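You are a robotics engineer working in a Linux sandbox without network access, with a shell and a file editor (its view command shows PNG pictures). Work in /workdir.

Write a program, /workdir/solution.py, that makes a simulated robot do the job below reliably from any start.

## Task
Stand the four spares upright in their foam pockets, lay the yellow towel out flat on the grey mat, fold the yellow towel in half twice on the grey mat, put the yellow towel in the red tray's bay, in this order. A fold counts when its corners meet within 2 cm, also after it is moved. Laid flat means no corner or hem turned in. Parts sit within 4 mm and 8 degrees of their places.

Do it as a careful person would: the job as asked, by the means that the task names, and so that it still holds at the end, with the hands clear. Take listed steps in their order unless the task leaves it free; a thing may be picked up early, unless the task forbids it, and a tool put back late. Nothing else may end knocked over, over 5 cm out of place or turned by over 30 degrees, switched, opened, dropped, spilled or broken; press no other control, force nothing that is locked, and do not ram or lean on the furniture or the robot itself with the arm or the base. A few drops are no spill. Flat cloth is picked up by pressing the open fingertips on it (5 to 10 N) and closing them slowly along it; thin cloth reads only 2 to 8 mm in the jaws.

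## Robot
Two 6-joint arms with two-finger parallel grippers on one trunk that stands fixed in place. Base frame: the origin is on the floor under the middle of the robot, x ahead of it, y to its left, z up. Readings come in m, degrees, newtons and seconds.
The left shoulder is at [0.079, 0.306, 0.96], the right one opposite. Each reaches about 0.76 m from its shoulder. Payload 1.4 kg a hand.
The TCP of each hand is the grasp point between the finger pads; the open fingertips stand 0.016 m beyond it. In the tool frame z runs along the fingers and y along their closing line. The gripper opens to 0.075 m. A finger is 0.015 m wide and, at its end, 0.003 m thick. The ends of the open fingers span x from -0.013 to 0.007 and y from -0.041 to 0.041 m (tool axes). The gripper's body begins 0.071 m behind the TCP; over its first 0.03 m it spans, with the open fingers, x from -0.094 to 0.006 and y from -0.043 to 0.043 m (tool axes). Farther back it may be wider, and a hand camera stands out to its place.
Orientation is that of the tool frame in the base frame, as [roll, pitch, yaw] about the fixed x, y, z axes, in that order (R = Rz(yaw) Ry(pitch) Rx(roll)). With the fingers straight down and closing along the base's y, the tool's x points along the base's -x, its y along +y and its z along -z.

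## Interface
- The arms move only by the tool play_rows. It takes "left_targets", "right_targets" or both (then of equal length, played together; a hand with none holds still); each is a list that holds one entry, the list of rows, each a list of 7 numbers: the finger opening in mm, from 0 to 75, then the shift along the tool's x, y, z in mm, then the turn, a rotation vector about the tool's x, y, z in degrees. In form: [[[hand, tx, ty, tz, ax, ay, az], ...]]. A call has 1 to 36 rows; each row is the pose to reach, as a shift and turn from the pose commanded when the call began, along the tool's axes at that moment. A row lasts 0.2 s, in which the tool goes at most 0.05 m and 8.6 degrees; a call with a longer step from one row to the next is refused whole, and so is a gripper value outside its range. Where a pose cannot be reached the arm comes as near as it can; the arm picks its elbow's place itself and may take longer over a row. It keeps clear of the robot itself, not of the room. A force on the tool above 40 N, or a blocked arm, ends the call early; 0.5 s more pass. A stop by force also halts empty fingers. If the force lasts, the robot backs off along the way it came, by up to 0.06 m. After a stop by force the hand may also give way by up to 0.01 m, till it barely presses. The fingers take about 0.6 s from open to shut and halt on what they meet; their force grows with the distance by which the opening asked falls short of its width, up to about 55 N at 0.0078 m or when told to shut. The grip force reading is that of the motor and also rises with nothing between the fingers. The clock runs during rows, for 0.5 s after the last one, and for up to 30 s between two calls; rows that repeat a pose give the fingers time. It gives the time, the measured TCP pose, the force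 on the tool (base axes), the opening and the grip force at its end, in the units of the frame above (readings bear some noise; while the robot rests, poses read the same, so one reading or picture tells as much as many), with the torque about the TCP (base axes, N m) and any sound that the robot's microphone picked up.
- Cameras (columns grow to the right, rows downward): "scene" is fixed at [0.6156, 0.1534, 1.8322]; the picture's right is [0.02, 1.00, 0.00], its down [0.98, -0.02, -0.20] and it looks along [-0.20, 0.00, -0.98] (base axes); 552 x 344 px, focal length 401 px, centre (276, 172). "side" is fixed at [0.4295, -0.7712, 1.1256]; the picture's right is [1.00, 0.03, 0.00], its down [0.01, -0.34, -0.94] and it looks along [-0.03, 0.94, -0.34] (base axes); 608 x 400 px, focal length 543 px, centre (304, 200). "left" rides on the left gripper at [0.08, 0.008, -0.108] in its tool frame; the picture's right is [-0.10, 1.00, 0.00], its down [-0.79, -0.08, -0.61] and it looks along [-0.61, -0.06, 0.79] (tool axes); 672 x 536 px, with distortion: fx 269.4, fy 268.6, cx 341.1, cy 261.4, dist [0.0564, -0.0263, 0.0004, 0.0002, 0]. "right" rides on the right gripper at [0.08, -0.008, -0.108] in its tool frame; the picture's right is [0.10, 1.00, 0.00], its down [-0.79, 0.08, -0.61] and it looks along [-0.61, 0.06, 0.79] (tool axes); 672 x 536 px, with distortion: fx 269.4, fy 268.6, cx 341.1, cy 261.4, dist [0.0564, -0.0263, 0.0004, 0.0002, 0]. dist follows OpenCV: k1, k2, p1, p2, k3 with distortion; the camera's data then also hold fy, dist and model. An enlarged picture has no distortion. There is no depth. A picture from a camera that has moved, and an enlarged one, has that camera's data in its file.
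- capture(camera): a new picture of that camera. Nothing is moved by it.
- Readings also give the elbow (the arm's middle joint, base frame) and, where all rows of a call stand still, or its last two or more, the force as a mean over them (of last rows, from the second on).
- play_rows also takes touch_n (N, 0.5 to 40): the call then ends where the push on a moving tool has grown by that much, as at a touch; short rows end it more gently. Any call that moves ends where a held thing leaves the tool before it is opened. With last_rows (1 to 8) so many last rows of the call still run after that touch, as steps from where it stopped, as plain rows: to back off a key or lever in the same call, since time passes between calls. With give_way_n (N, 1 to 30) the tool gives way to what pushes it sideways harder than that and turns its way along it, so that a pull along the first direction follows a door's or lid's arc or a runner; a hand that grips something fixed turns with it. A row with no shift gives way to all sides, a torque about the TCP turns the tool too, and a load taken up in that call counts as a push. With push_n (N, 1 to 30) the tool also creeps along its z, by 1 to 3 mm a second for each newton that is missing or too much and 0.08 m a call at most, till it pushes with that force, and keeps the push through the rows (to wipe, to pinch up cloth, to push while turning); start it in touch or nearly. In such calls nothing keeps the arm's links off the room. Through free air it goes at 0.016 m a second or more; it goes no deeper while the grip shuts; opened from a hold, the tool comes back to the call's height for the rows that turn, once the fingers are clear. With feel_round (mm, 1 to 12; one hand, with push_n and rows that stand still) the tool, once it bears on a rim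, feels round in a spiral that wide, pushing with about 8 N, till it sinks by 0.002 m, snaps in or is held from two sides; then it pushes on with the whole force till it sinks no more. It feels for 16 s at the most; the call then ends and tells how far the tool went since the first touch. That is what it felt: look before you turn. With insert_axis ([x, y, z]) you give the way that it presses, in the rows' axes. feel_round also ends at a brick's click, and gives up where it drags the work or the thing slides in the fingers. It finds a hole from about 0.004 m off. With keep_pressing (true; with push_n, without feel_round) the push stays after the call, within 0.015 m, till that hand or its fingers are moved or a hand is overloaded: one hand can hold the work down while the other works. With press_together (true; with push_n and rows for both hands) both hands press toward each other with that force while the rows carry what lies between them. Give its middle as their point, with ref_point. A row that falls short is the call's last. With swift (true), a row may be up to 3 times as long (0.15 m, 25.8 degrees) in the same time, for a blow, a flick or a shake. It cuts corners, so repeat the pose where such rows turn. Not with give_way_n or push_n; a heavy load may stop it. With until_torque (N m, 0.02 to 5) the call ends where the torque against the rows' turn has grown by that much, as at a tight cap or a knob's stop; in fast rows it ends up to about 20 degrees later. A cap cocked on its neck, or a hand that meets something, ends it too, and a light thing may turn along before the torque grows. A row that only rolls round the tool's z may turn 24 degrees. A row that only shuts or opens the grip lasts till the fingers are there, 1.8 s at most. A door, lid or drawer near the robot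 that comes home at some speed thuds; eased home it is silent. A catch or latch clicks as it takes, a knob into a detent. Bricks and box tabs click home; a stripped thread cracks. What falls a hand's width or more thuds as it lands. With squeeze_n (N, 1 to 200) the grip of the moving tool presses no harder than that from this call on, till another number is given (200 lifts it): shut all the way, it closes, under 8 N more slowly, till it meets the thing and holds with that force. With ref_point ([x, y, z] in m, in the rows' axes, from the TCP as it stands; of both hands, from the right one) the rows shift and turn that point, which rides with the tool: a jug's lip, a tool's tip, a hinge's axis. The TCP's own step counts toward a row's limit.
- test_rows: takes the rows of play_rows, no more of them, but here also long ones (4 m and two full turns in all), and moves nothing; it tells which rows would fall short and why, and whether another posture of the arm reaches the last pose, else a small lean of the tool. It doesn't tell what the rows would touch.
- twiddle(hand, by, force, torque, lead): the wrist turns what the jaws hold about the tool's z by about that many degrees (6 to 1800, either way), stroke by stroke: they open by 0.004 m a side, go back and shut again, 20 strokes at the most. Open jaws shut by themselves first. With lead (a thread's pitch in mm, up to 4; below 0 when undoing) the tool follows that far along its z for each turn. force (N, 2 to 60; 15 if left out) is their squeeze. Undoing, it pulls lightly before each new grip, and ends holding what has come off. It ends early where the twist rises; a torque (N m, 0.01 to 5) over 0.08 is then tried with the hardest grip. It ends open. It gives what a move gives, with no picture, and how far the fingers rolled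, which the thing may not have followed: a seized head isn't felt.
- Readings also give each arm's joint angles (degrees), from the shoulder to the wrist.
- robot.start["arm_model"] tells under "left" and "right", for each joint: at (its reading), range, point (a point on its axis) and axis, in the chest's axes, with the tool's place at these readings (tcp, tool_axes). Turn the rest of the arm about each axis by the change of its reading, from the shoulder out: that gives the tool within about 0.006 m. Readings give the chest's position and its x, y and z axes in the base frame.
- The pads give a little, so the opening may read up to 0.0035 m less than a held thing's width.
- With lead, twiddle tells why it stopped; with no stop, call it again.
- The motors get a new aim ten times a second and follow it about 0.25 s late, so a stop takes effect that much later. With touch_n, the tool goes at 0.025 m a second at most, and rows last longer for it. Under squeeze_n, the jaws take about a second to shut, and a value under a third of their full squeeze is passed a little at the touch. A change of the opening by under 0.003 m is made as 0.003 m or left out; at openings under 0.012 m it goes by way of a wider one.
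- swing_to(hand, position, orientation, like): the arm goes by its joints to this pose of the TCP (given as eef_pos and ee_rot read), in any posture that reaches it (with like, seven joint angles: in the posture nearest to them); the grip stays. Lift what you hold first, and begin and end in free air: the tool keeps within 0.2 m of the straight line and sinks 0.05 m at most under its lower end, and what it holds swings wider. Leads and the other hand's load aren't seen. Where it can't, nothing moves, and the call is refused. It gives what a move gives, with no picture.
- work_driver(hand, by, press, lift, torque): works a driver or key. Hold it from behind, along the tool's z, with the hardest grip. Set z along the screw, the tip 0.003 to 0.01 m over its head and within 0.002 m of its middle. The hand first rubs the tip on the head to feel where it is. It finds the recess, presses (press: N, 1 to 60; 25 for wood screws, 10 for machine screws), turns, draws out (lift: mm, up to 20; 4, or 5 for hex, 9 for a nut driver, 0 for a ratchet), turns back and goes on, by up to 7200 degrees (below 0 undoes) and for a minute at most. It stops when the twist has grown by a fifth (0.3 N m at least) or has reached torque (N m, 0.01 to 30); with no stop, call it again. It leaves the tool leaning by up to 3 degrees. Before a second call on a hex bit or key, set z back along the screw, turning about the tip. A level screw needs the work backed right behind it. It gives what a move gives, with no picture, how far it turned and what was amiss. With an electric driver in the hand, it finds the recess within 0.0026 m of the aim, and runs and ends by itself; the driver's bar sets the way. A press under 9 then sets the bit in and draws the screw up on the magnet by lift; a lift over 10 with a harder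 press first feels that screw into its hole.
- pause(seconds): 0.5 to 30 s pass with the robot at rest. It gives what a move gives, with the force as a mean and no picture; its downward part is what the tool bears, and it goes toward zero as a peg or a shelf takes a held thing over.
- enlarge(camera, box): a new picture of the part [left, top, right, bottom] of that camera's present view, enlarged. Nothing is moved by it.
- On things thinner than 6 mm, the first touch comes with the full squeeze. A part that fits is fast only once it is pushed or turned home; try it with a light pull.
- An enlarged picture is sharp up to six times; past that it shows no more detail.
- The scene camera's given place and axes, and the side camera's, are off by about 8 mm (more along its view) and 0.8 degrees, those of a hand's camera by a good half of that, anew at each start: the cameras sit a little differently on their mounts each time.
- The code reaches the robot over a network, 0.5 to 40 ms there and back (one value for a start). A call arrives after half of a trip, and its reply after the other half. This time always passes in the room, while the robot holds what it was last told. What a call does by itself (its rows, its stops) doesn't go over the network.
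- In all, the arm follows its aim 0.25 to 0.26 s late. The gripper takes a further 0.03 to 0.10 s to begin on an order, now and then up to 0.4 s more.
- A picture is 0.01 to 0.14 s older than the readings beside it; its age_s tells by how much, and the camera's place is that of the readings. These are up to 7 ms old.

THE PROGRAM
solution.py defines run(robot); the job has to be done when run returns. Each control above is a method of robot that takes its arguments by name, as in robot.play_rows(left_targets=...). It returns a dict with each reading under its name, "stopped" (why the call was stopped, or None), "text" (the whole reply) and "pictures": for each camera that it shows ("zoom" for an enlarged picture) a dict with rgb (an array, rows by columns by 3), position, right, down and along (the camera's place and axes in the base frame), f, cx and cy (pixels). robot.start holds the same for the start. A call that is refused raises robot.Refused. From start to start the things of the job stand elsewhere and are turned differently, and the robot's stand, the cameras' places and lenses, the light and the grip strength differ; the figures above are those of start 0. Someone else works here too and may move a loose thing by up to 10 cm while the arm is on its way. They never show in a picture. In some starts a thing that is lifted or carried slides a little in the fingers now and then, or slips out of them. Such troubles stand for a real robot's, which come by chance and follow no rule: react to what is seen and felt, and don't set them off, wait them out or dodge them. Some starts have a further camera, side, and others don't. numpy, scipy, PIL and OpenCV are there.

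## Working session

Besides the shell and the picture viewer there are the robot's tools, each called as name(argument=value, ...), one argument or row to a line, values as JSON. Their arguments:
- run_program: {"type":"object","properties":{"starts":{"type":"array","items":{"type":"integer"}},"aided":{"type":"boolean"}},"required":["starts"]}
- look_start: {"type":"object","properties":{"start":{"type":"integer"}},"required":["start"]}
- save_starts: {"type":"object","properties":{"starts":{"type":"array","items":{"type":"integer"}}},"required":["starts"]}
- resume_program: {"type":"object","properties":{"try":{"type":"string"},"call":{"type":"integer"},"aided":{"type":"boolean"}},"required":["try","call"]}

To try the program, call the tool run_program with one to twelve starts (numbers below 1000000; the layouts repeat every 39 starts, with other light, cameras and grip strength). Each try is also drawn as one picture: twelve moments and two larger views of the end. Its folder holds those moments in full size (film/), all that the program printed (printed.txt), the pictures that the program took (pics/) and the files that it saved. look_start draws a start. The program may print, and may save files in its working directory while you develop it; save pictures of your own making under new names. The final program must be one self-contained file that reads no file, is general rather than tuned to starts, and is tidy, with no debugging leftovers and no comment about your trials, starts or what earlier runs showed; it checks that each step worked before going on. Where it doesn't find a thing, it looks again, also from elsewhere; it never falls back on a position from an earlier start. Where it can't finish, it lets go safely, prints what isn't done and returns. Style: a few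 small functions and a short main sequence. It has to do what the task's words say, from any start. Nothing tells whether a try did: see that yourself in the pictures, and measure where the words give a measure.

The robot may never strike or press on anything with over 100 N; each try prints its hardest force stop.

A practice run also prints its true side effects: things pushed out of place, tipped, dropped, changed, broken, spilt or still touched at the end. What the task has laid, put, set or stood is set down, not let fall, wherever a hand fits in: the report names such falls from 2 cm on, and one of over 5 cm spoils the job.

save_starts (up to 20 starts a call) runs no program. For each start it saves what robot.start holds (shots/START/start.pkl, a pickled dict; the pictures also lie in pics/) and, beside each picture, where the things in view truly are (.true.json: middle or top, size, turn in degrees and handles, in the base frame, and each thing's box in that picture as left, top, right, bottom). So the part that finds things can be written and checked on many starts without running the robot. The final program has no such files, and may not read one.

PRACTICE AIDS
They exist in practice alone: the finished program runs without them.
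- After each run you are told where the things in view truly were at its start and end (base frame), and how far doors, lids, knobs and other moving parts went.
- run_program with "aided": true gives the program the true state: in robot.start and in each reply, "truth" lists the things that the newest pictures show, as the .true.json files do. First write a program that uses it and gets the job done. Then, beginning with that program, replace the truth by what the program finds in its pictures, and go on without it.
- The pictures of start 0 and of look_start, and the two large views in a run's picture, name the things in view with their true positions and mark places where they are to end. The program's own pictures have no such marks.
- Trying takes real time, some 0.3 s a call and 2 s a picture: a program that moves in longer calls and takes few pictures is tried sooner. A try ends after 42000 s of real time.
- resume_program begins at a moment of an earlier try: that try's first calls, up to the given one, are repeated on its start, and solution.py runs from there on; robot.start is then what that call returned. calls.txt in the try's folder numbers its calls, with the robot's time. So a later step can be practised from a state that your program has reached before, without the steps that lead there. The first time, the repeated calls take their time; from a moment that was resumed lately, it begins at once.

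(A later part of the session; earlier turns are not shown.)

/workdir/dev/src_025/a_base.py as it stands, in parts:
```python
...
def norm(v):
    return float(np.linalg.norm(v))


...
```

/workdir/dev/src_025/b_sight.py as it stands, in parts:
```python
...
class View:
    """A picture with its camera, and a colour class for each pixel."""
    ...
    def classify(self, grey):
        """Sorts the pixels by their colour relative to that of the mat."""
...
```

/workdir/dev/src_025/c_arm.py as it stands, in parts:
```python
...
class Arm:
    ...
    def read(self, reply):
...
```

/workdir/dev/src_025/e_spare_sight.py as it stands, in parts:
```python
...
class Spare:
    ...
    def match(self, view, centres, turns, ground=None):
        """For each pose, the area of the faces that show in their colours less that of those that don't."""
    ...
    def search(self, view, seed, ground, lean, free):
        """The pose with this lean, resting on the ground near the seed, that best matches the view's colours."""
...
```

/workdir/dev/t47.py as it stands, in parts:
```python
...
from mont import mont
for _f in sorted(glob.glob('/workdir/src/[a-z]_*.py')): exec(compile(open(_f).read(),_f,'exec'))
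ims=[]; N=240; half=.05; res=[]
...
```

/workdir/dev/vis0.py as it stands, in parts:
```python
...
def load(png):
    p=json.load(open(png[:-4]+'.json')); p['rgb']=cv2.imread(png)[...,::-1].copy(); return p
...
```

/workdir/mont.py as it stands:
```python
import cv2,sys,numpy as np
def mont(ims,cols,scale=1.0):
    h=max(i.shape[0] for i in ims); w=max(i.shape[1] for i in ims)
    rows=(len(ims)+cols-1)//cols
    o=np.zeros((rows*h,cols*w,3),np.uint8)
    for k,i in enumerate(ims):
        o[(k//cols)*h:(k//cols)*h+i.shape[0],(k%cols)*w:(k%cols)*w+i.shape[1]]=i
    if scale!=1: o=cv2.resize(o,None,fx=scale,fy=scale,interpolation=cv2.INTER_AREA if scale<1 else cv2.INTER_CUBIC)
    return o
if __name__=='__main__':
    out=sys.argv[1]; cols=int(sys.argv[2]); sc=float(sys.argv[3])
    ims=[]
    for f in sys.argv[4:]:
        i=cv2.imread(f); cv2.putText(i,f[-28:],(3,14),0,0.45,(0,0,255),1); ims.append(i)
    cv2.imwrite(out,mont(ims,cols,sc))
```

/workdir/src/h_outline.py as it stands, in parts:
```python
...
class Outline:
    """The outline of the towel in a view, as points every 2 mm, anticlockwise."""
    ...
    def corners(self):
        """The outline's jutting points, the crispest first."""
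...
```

View /workdir/v/a.png

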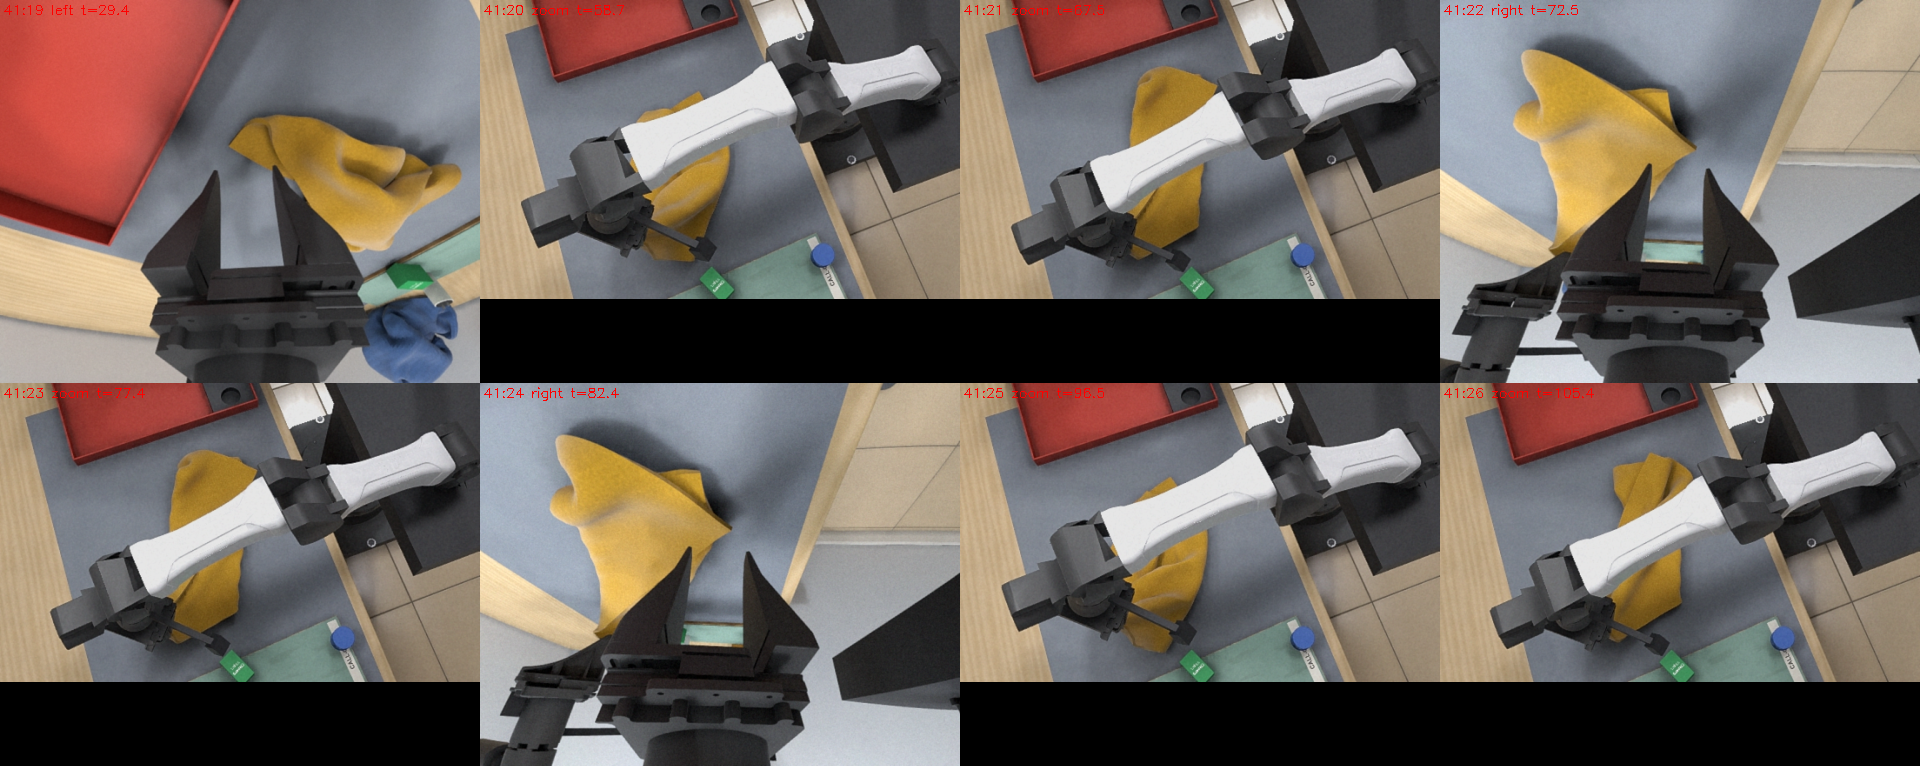

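```bash
cd /workdir; python - <<'E'
import glob,json,pickle,numpy as np
for d in sorted(glob.glob('shots/*'),key=lambda d:int(d.split('/')[1])):
    s=pickle.load(open(d+'/start.pkl','rb')); p=s['pictures']; t=json.load(open(glob.glob(d+'/pics/000_scene.true.json')[0]))
    t=t if isinstance(t,list) else t.get('things',t)
    M=[x for x in t if x['name']=='grey mat'][0]['top']
    print(d,np.round(p['scene']['position'],2),np.round(M[:2],3),'rel',np.round(np.array(p['scene']['position'][:2])-M[:2],2),'side' in p, round(p['scene']['f']))
E
grep -c "^trail" runs/02[346]*/log.txt | tr '\n' ' '; grep -h -B2 "^trail" runs/02[46]*/log.txt | grep -o "area [0-9.]*\|^trail.*" | paste - - | sort | head -60
```

```text
shots/0 [0.62 0.15 1.83] [0.54  0.185] rel [ 0.08 -0.03] True 401
shots/1 [0.48 0.43 1.79] [0.49  0.135] rel [-0.01  0.29] True 305
shots/2 [0.49 0.18 1.85] [0.49  0.235] rel [-0.   -0.05] True 347
shots/3 [0.68 0.12 1.81] [0.49  0.135] rel [ 0.2  -0.01] True 473
shots/4 [0.49 0.19 1.83] [0.49  0.135] rel [-0.    0.05] True 313
shots/5 [0.26 0.01 1.84] [0.44  0.185] rel [-0.18 -0.17] True 341
shots/6 [0.71 0.16 1.79] [0.44  0.185] rel [ 0.27 -0.03] True 463
shots/7 [0.39 0.01 1.81] [0.54  0.185] rel [-0.15 -0.18] True 289
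shots/8 [0.33 0.02 1.84] [0.49  0.135] rel [-0.16 -0.12] True 294
shots/9 [0.27 0.17 2.19] [0.39  0.135] rel [-0.12  0.04] True 473
shots/10 [0.47 0.31 1.83] [0.54  0.135] rel [-0.07  0.17] True 296
shots/11 [0.27 0.04 1.86] [0.44  0.185] rel [-0.17 -0.14] True 344
shots/12 [0.48 0.4  1.78] [0.39  0.135] rel [0.09 0.26] True 280
shots/13 [0.65 0.35 1.77] [0.54  0.085] rel [0.11 0.27] True 281
shots/14 [ 0.29 -0.01  1.83] [0.39  0.235] rel [-0.1  -0.24] True 274
shots/15 [0.52 0.1  1.85] [0.54  0.185] rel [-0.02 -0.09] True 354
shots/16 [0.22 0.01 1.81] [0.44  0.185] rel [-0.22 -0.18] True 308
shots/17 [0.45 0.35 2.18] [0.54  0.085] rel [-0.09  0.27] True 473
shots/18 [0.67 0.18 1.82] [0.49  0.185] rel [ 0.18 -0.  ] True 392
shots/19 [0.2  0.07 2.18] [0.39  0.135] rel [-0.19 -0.07] True 473
shots/20 [0.48 0.17 1.82] [0.49  0.135] rel [-0.01  0.04] True 364
shots/21 [ 0.68 -0.23  2.09] [0.49  0.185] rel [ 0.19 -0.41] True 473
shots/22 [0.56 0.33 2.16] [0.49  0.135] rel [0.07 0.2 ] True 398
shots/23 [0.56 0.26 1.83] [0.49  0.135] rel [0.07 0.12] True 322
shots/24 [0.43 0.2  1.85] [0.44  0.185] rel [-0.01  0.02] True 321
shots/25 [0.56 0.27 1.8 ] [0.49  0.135] rel [0.07 0.13] True 305
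shots/41 [0.47 0.55 1.78] [0.49  0.235] rel [-0.02  0.31] True 285
shots/45 [0.71 0.06 1.75] [0.44  0.185] rel [ 0.27 -0.12] True 458
shots/48 [0.57 0.33 2.15] [0.39  0.135] rel [0.18 0.2 ] True 425
shots/51 [0.64 0.43 2.11] [0.39  0.135] rel [0.25 0.3 ] True 402
shots/80 [0.47 0.41 1.82] [0.49  0.235] rel [-0.02  0.17] True 266
shots/84 [0.55 0.4  1.77] [0.44  0.185] rel [0.11 0.22] True 284
runs/023_start16/log.txt:0 runs/024_start0/log.txt:1 runs/024_start1/log.txt:1 runs/024_start10/log.txt:2 runs/024_start12/log.txt:5 runs/024_start14/log.txt:4 runs/024_start17/log.txt:1 runs/024_start2/log.txt:2 runs/024_start3/log.txt:2 runs/024_start5/log.txt:6 runs/024_start6/log.txt:2 runs/024_start7/log.txt:1 runs/024_start9/log.txt:1 runs/026_start12/log.txt:2 runs/026_start13/log.txt:1 runs/026_start17/log.txt:1 runs/026_start2/log.txt:3 runs/026_start41/log.txt:5 runs/026_start45/log.txt:2 runs/026_start48/log.txt:1 runs/026_start51/log.txt:1 runs/026_start6/log.txt:4 runs/026_start80/log.txt:1 runs/026_start84/log.txt:3 runs/026_start9/log.txt:1 area 0.015	trail 0.46 0.1 3.7
area 0.043	trail 0.46 0.273 1.8
area 0.085	trail 0.46 0.211 2.3
area 0.085	trail 0.46 0.32 1.8
area 0.091	trail 0.46 0.277 1.4
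area 0.098	trail 0.46 0.274 1.0
area 0.101	trail 0.37 0.182 2.4
area 0.118	trail 0.46 0.319 0.9
area 0.123	trail 0.46 0.208 2.4
area 0.137	trail 0.37 0.338 1.3
area 0.147	trail 0.46 0.314 1.8
area 0.148	trail 0.46 0.332 0.6
area 0.150	trail 0.46 0.289 1.4
area 0.153	trail 0.46 0.349 0.8
area 0.167	trail 0.46 0.316 1.5
area 0.170	trail 0.46 0.188 2.0
area 0.177	trail 0.46 0.35 0.9
area 0.186	trail 0.46 0.354 0.8
area 0.226	trail 0.46 0.198 2.4
area 0.236	trail 0.46 0.291 0.7
area 0.248	trail 0.46 0.293 0.8
area 0.268	trail 0.46 0.281 0.7
area 0.278	trail 0.37 0.322 2.5
area 0.279	trail 0.37 0.302 1.3
area 0.279	trail 0.46 0.232 1.9
area 0.281	trail 0.46 0.322 0.9
area 0.282	trail 0.46 0.285 1.5
area 0.304	trail 0.46 0.288 0.7
area 0.305	trail 0.46 0.308 0.8
area 0.317	trail 0.46 0.251 1.2
area 0.322	trail 0.46 0.317 0.8
area 0.328	trail 0.37 0.323 1.2
area 0.345	trail 0.46 0.232 0.7
area 0.354	trail 0.46 0.322 2.0
area 0.362	trail 0.46 0.319 0.8
area 0.364	trail 0.46 0.293 1.4
area 0.367	trail 0.46 0.337 1.7
area 0.377	trail 0.46 0.345 1.7
area 0.380	trail 0.46 0.315 2.1
area 0.382	trail 0.46 0.335 0.8
area 0.391	trail 0.46 0.254 0.9
area 0.396	trail 0.46 0.258 0.5
area 0.403	trail 0.46 0.36 1.1
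area 0.414	trail 0.46 0.335 1.2
area 0.425	trail 0.37 0.341 2.5
area 0.438	trail 0.46 0.361 0.7
area 0.449	trail 0.46 0.329 1.4
area 0.456	trail 0.46 0.249 0.7
area 0.481	trail 0.37 0.336 0.8
area 0.485	trail 0.46 0.362 1.8
area 0.492	trail 0.46 0.357 0.8
area 0.553	trail 0.46 0.312 2.7
area 0.565	trail 0.46 0.345 0.8
```

```bash
cd /workdir; cat > dev/t48.py <<'E'
import sys,re,glob,ast,numpy as np
rows=[]
for f in sorted(sum([glob.glob(f'runs/{r}_*/log.txt') for r in sys.argv[1:]],[])):
    last=None
    for l in open(f):
        if l.startswith('TOWEL'): last=l
        if l.startswith('flat?') and last and 'TRUE' in last:
            m=re.match(r'flat\? \[(.*?)\] (\S+) (\S+) (\S+) (\[.*?\])',l)
            if float(m[3])<.95: continue
            C=np.array(ast.literal_eval(re.search(r'TRUE (\[\[.*\]\])',last)[1])); d=ast.literal_eval(last.split('=')[-1])
            loss=max(275-d[0],375-d[1],275-d[2],375-d[3])
            rows.append((float(m[4]),f"missing {float(m[4])*1000:4.0f} area {m[3]:5} flaw {ast.literal_eval(m[5])[-1]} yaw {m[2]:5} size {(np.array(m[1].split(),float)*1000).round()} | open {last.split('open ')[1].split()[0]:4} loss {loss:3} z {C[:,2].max():2} {f.split('/')[1].replace('start','')}:{last.split()[1]}"))
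for r in sorted(rows): print(r[1])
E
python dev/t48.py 024 026
```

```text
missing    7 area 1.006 flaw 0.9 yaw 0.7   size [279. 378.] | open 1.0  loss   1 z  7 026_6:34
missing    8 area 1.011 flaw 1.2 yaw 5.6   size [278. 378.] | open 1.0  loss   5 z 13 024_6:33
missing    8 area 1.011 flaw 0.8 yaw 4.0   size [279. 378.] | open 1.0  loss   7 z  6 024_1:25
missing    8 area 1.001 flaw 0.9 yaw 2.8   size [279. 379.] | open 1.0  loss   6 z 10 026_80:33
missing    8 area 1.005 flaw 0.8 yaw 1.2   size [279. 378.] | open 1.0  loss   2 z 12 026_45:29
missing    9 area 0.987 flaw 1.1 yaw 2.0   size [279. 377.] | open 0.99 loss   7 z  7 026_41:43
missing    9 area 1.002 flaw 1.1 yaw 3.1   size [279. 380.] | open 1.0  loss   4 z 11 024_12:41
missing    9 area 0.993 flaw 1.2 yaw -0.9  size [280. 378.] | open 0.99 loss  11 z 14 026_17:33
missing   10 area 1.011 flaw 1.0 yaw 1.9   size [281. 380.] | open 1.0  loss   2 z  5 026_84:41
missing   10 area 1.003 flaw 0.9 yaw 0.5   size [280. 379.] | open 1.0  loss   6 z 14 024_0:37
missing   10 area 1.005 flaw 1.0 yaw -1.3  size [279. 377.] | open 1.0  loss   6 z 11 026_48:42
missing   10 area 1.001 flaw 1.0 yaw -2.4  size [281. 377.] | open 1.0  loss  13 z  5 024_9:25
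missing   11 area 0.989 flaw 1.8 yaw 0.5   size [278. 377.] | open 0.98 loss  11 z 22 026_9:29
missing   11 area 1.0   flaw 1.1 yaw 1.8   size [279. 379.] | open 1.0  loss   7 z 12 024_2:44
missing   11 area 0.991 flaw 1.3 yaw 0.3   size [280. 380.] | open 0.99 loss   4 z 15 024_17:29
missing   11 area 0.991 flaw 1.3 yaw -1.4  size [280. 378.] | open 1.0  loss   7 z  3 024_6:68
missing   11 area 0.996 flaw 0.8 yaw 2.3   size [280. 377.] | open 0.99 loss   6 z 10 024_3:33
missing   11 area 0.976 flaw 0.8 yaw 0.0   size [278. 377.] | open 0.97 loss  13 z 17 024_0:29
missing   11 area 0.99  flaw 1.3 yaw 1.0   size [277. 378.] | open 0.98 loss  15 z 18 026_13:33
missing   11 area 0.997 flaw 1.1 yaw 2.1   size [278. 379.] | open 0.99 loss  11 z 11 026_45:59
missing   11 area 0.981 flaw 1.4 yaw 0.6   size [278. 378.] | open 0.98 loss  15 z 12 026_48:34
missing   12 area 0.987 flaw 1.2 yaw -0.9  size [280. 377.] | open 1.0  loss   6 z 14 026_17:29
missing   12 area 0.991 flaw 1.2 yaw 0.1   size [279. 376.] | open 0.98 loss   9 z 12 026_9:41
missing   12 area 0.976 flaw 1.0 yaw 3.1   size [279. 372.] | open 0.97 loss  14 z 37 024_3:54
missing   13 area 0.976 flaw 1.2 yaw 3.0   size [279. 372.] | open 0.97 loss  14 z 37 024_3:57
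missing   13 area 0.992 flaw 1.3 yaw 1.0   size [281. 377.] | open 0.99 loss  11 z  9 026_2:25
missing   14 area 0.974 flaw 1.4 yaw -2.9  size [283. 376.] | open 0.98 loss  16 z 10 026_6:30
missing   14 area 0.981 flaw 0.9 yaw 3.4   size [279. 376.] | open 0.98 loss  10 z 11 026_41:39
missing   14 area 0.985 flaw 0.9 yaw 4.2   size [280. 374.] | open 0.99 loss   8 z 13 024_6:29
missing   14 area 1.002 flaw 1.9 yaw 5.2   size [276. 380.] | open 1.0  loss  12 z 22 026_13:49
missing   14 area 0.989 flaw 1.2 yaw -1.0  size [281. 378.] | open 0.99 loss  13 z  4 026_9:25
missing   14 area 0.99  flaw 1.4 yaw 2.2   size [280. 378.] | open 0.99 loss   9 z 11 026_13:29
missing   15 area 0.972 flaw 1.8 yaw -2.7  size [276. 372.] | open 0.97 loss  12 z 19 026_48:30
missing   15 area 0.996 flaw 2.4 yaw 0.6   size [277. 377.] | open 0.99 loss  16 z 19 026_13:37
missing   15 area 0.991 flaw 1.9 yaw -2.7  size [279. 375.] | open 0.99 loss  20 z 21 026_13:41
missing   15 area 0.994 flaw 1.2 yaw -2.6  size [281. 377.] | open 1.0  loss  12 z  9 024_10:27
missing   16 area 0.984 flaw 0.9 yaw 1.8   size [279. 377.] | open 0.99 loss  12 z 10 026_48:38
missing   16 area 0.995 flaw 1.4 yaw -1.8  size [278. 378.] | open 0.97 loss  48 z 23 026_9:37
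missing   16 area 0.976 flaw 0.9 yaw -1.3  size [279. 377.] | open 0.97 loss  14 z 21 024_17:25
missing   16 area 0.993 flaw 1.5 yaw -2.4  size [280. 378.] | open 0.99 loss  17 z 17 026_9:33
missing   17 area 1.0   flaw 0.9 yaw -3.1  size [280. 388.] | open 0.99 loss   7 z 13 024_7:29
missing   17 area 0.977 flaw 1.5 yaw 2.0   size [281. 378.] | open 0.98 loss  30 z 15 024_12:33
missing   17 area 0.978 flaw 1.5 yaw -2.2  size [283. 381.] | open 0.96 loss  13 z 27 024_5:55
missing   18 area 0.976 flaw 1.3 yaw -3.5  size [282. 377.] | open 0.98 loss  19 z 14 024_2:40
missing   18 area 0.976 flaw 1.1 yaw 6.9   size [282. 378.] | open 0.98 loss  17 z  3 026_12:57
missing   18 area 1.0   flaw 1.1 yaw -0.5  size [280. 381.] | open 1.0  loss  13 z 12 026_84:37
missing   19 area 0.959 flaw 1.6 yaw -2.4  size [276. 380.] | open 0.95 loss  37 z  9 026_45:25
missing   19 area 0.995 flaw 1.1 yaw 2.8   size [281. 378.] | open 1.0  loss   6 z 24 026_12:43
missing   20 area 0.979 flaw 2.7 yaw -0.4  size [274. 377.] | open 0.99 loss  14 z 22 026_13:45
missing   20 area 0.992 flaw 1.5 yaw 2.6   size [277. 378.] | open 0.99 loss  16 z  6 024_3:50
missing   22 area 0.978 flaw 1.7 yaw 10.4  size [277. 371.] | open 0.97 loss  37 z 42 024_2:30
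missing   23 area 0.981 flaw 2.7 yaw 3.3   size [281. 376.] | open 0.98 loss  28 z  6 024_0:33
missing   23 area 0.99  flaw 2.6 yaw 5.7   size [279. 380.] | open 0.99 loss  17 z  8 026_80:29
missing   24 area 0.982 flaw 1.2 yaw 3.7   size [280. 375.] | open 0.98 loss   9 z 22 026_12:37
missing   27 area 0.985 flaw 1.4 yaw -0.9  size [277. 388.] | open 0.98 loss  18 z 15 024_7:25
missing   27 area 0.98  flaw 3.2 yaw -0.4  size [278. 377.] | open 0.98 loss  18 z 25 026_12:31
missing   27 area 0.979 flaw 1.9 yaw 3.0   size [278. 375.] | open 0.98 loss  22 z 27 026_51:37
missing   28 area 0.983 flaw 1.3 yaw -0.3  size [277. 379.] | open 0.99 loss  38 z 31 026_13:25
missing   34 area 0.972 flaw 2.7 yaw 0.6   size [278. 376.] | open 0.98 loss  26 z 10 024_3:29
missing   36 area 0.986 flaw 2.7 yaw 3.2   size [279. 379.] | open 0.98 loss  27 z 13 024_12:37
missing   38 area 0.99  flaw 2.8 yaw 0.6   size [277. 379.] | open 1.0  loss  17 z 27 026_51:33
missing   38 area 0.963 flaw 1.3 yaw 2.8   size [278. 374.] | open 0.97 loss  39 z 42 026_51:45
missing   43 area 0.983 flaw 1.2 yaw 1.3   size [280. 374.] | open 0.98 loss  37 z 48 026_51:41
missing   56 area 0.964 flaw 2.4 yaw 2.4   size [281. 372.] | open 0.96 loss  52 z 26 026_12:49
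```

```bash
cd /workdir; python dev/bundle.py 4 230 026_start9:25,29,33,37 026_start48:30,34,38 026_start17:29 026_start84:37 026_start80:29 026_start6:30 026_start45:25
```

```text
(no output)
```

View /workdir/v/a.png

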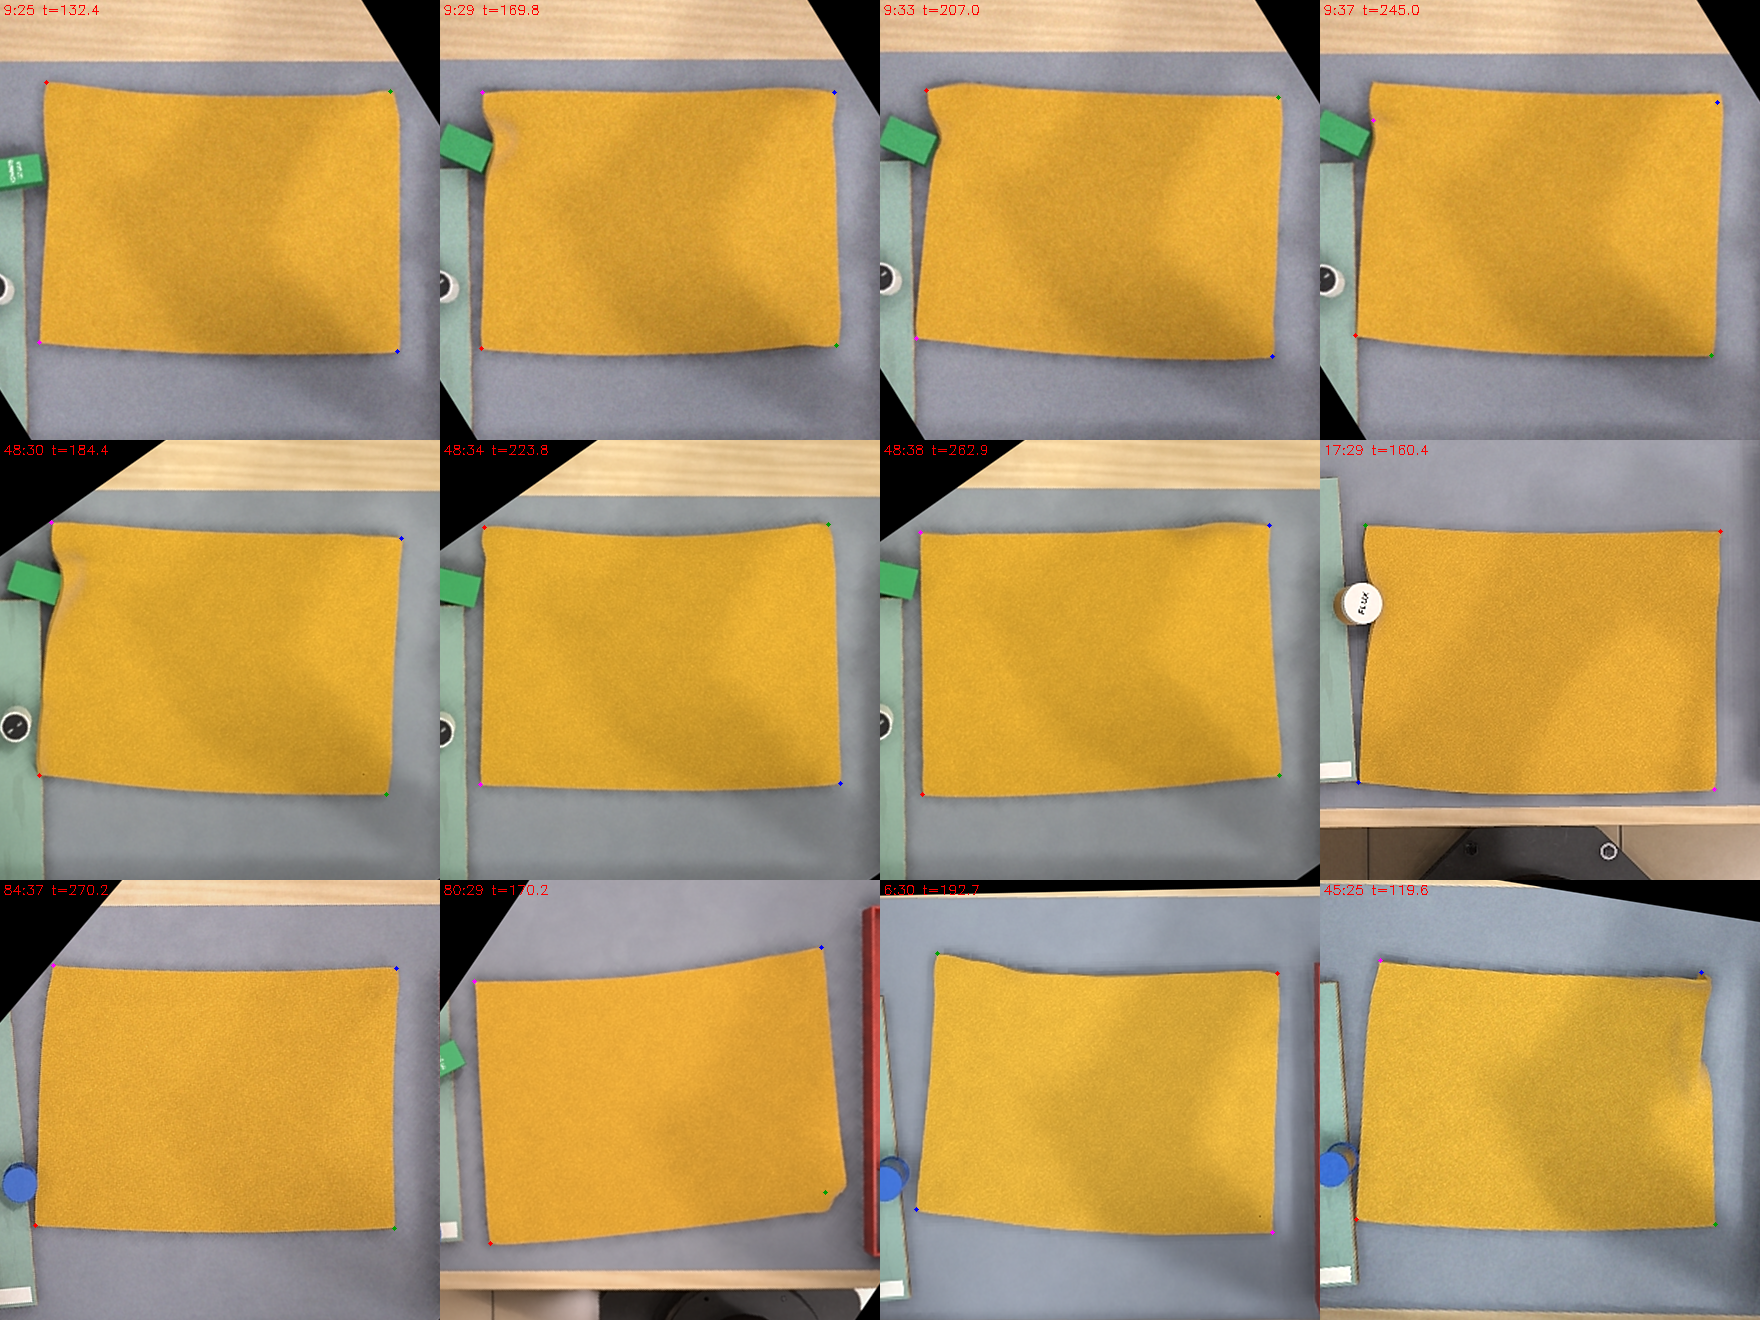

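```bash
cd /workdir; cat > dev/t49.py <<'E'
import sys,pickle,glob,cv2,numpy as np,re,ast
for _f in sorted(glob.glob('/workdir/src/[a-z]_*.py')): exec(compile(open(_f).read(),_f,'exec'))
rows=[]
for f in sorted(sum([glob.glob(f'runs/{r}_*/log.txt') for r in sys.argv[1:]],[])):
    last=None
    for l in open(f):
        if l.startswith('TOWEL'): last=l
        if l.startswith('flat?') and last and 'TRUE' in last:
            m=re.match(r'flat\? \[(.*?)\] (\S+) (\S+) (\S+) (\[.*?\])',l)
            if float(m[3])<.95: continue
            C=np.array(ast.literal_eval(re.search(r'TRUE (\[\[.*\]\])',last)[1])); d=ast.literal_eval(last.split('=')[-1]); n=int(last.split()[1])
            loss=max(275-d[0],375-d[1],275-d[2],375-d[3])
            k=pickle.load(open(glob.glob(f'{f[:-8]}/v{n:03d}_*.pkl')[0],'rb')); o=Outline(View(k['picture'],k['pose']).classify(k['grey'])); box=o.box()
            cs=[min(o.corners(),key=lambda c:norm(c.point-p)) for p in box.corners()]; P=np.array([c.point for c in cs])
            sides=np.linalg.norm(P-np.roll(P,-1,0),axis=1); seen=(np.tile([.275,.375],2)-sides)*1000
            rows.append((seen.max(),f"seen {seen.max():3.0f} missing {float(m[4])*1000:3.0f} area {m[3]:5} flaw {max(c.flaw for c in cs):.1f} | open {last.split('open ')[1].split()[0]:4} loss {loss:3} z {C[:,2].max():2} {f.split('/')[1].replace('start','')}:{n}"))
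for r in sorted(rows): print(r[1])
E
python dev/t49.py 024 026
```

```text
seen   5 missing  10 area 1.011 flaw 1.0 | open 1.0  loss   2 z  5 026_84:41
seen   6 missing   8 area 1.011 flaw 1.2 | open 1.0  loss   5 z 13 024_6:33
seen   6 missing   7 area 1.006 flaw 0.9 | open 1.0  loss   1 z  7 026_6:34
seen   6 missing   9 area 1.002 flaw 1.1 | open 1.0  loss   4 z 11 024_12:41
seen   7 missing   8 area 1.005 flaw 0.8 | open 1.0  loss   2 z 12 026_45:29
seen   7 missing  11 area 0.991 flaw 1.3 | open 0.99 loss   4 z 15 024_17:29
seen   8 missing   8 area 1.001 flaw 0.9 | open 1.0  loss   6 z 10 026_80:33
seen   8 missing  10 area 1.003 flaw 0.9 | open 1.0  loss   6 z 14 024_0:37
seen   8 missing  12 area 0.987 flaw 1.2 | open 1.0  loss   6 z 14 026_17:29
seen   9 missing  10 area 1.005 flaw 1.0 | open 1.0  loss   6 z 11 026_48:42
seen   9 missing   8 area 1.011 flaw 0.8 | open 1.0  loss   7 z  6 024_1:25
seen   9 missing   9 area 0.987 flaw 1.1 | open 0.99 loss   7 z  7 026_41:43
seen  10 missing  11 area 0.991 flaw 1.3 | open 1.0  loss   7 z  3 024_6:68
seen  10 missing  17 area 1.0   flaw 0.9 | open 0.99 loss   7 z 13 024_7:29
seen  10 missing   9 area 0.993 flaw 1.2 | open 0.99 loss  11 z 14 026_17:33
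seen  10 missing  11 area 1.0   flaw 1.1 | open 1.0  loss   7 z 12 024_2:44
seen  11 missing  11 area 0.996 flaw 0.8 | open 0.99 loss   6 z 10 024_3:33
seen  12 missing  14 area 1.002 flaw 1.9 | open 1.0  loss  12 z 22 026_13:49
seen  12 missing  13 area 0.976 flaw 1.2 | open 0.97 loss  14 z 37 024_3:57
seen  12 missing  12 area 0.976 flaw 1.0 | open 0.97 loss  14 z 37 024_3:54
seen  12 missing  11 area 0.997 flaw 1.1 | open 0.99 loss  11 z 11 026_45:59
seen  13 missing  15 area 0.994 flaw 1.2 | open 1.0  loss  12 z  9 024_10:27
seen  13 missing  11 area 0.989 flaw 1.8 | open 0.98 loss  11 z 22 026_9:29
seen  13 missing  14 area 0.985 flaw 0.9 | open 0.99 loss   8 z 13 024_6:29
seen  14 missing  11 area 0.976 flaw 0.8 | open 0.97 loss  13 z 17 024_0:29
seen  14 missing  10 area 1.001 flaw 1.0 | open 1.0  loss  13 z  5 024_9:25
seen  14 missing  12 area 0.991 flaw 1.2 | open 0.98 loss   9 z 12 026_9:41
seen  15 missing  14 area 0.981 flaw 0.9 | open 0.98 loss  10 z 11 026_41:39
seen  15 missing  13 area 0.992 flaw 1.3 | open 0.99 loss  11 z  9 026_2:25
seen  15 missing  11 area 0.99  flaw 1.3 | open 0.98 loss  15 z 18 026_13:33
seen  15 missing  18 area 1.0   flaw 1.1 | open 1.0  loss  13 z 12 026_84:37
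seen  16 missing  14 area 0.99  flaw 1.4 | open 0.99 loss   9 z 11 026_13:29
seen  16 missing  14 area 0.989 flaw 1.2 | open 0.99 loss  13 z  4 026_9:25
seen  16 missing  11 area 0.981 flaw 1.4 | open 0.98 loss  15 z 12 026_48:34
seen  17 missing  16 area 0.995 flaw 1.4 | open 0.97 loss  48 z 23 026_9:37
seen  18 missing  19 area 0.995 flaw 1.1 | open 1.0  loss   6 z 24 026_12:43
seen  18 missing  15 area 0.996 flaw 2.4 | open 0.99 loss  16 z 19 026_13:37
seen  18 missing  17 area 0.978 flaw 1.5 | open 0.96 loss  13 z 27 024_5:55
seen  18 missing  15 area 0.972 flaw 1.8 | open 0.97 loss  12 z 19 026_48:30
seen  18 missing  20 area 0.992 flaw 1.5 | open 0.99 loss  16 z  6 024_3:50
seen  19 missing  16 area 0.984 flaw 0.9 | open 0.99 loss  12 z 10 026_48:38
seen  19 missing  16 area 0.976 flaw 0.9 | open 0.97 loss  14 z 21 024_17:25
seen  19 missing  14 area 0.974 flaw 1.4 | open 0.98 loss  16 z 10 026_6:30
seen  19 missing  27 area 0.985 flaw 1.4 | open 0.98 loss  18 z 15 024_7:25
seen  19 missing  23 area 0.99  flaw 2.6 | open 0.99 loss  17 z  8 026_80:29
seen  20 missing  18 area 0.976 flaw 1.1 | open 0.98 loss  17 z  3 026_12:57
seen  20 missing  15 area 0.991 flaw 1.9 | open 0.99 loss  20 z 21 026_13:41
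seen  21 missing  18 area 0.976 flaw 1.3 | open 0.98 loss  19 z 14 024_2:40
seen  23 missing  23 area 0.981 flaw 2.7 | open 0.98 loss  28 z  6 024_0:33
seen  25 missing  20 area 0.979 flaw 2.7 | open 0.99 loss  14 z 22 026_13:45
seen  25 missing  16 area 0.993 flaw 1.5 | open 0.99 loss  17 z 17 026_9:33
seen  26 missing  24 area 0.982 flaw 1.2 | open 0.98 loss   9 z 22 026_12:37
seen  26 missing  34 area 0.972 flaw 2.8 | open 0.98 loss  26 z 10 024_3:29
seen  27 missing  19 area 0.959 flaw 1.6 | open 0.95 loss  37 z  9 026_45:25
seen  27 missing  17 area 0.977 flaw 1.5 | open 0.98 loss  30 z 15 024_12:33
seen  28 missing  27 area 0.98  flaw 3.2 | open 0.98 loss  18 z 25 026_12:31
seen  28 missing  22 area 0.978 flaw 1.7 | open 0.97 loss  37 z 42 024_2:30
seen  30 missing  27 area 0.979 flaw 1.9 | open 0.98 loss  22 z 27 026_51:37
seen  31 missing  36 area 0.986 flaw 2.8 | open 0.98 loss  27 z 13 024_12:37
seen  35 missing  38 area 0.99  flaw 2.8 | open 1.0  loss  17 z 27 026_51:33
seen  39 missing  28 area 0.983 flaw 1.3 | open 0.99 loss  38 z 31 026_13:25
seen  40 missing  38 area 0.963 flaw 1.3 | open 0.97 loss  39 z 42 026_51:45
seen  46 missing  43 area 0.983 flaw 1.2 | open 0.98 loss  37 z 48 026_51:41
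seen  52 missing  56 area 0.964 flaw 2.4 | open 0.96 loss  52 z 26 026_12:49
```

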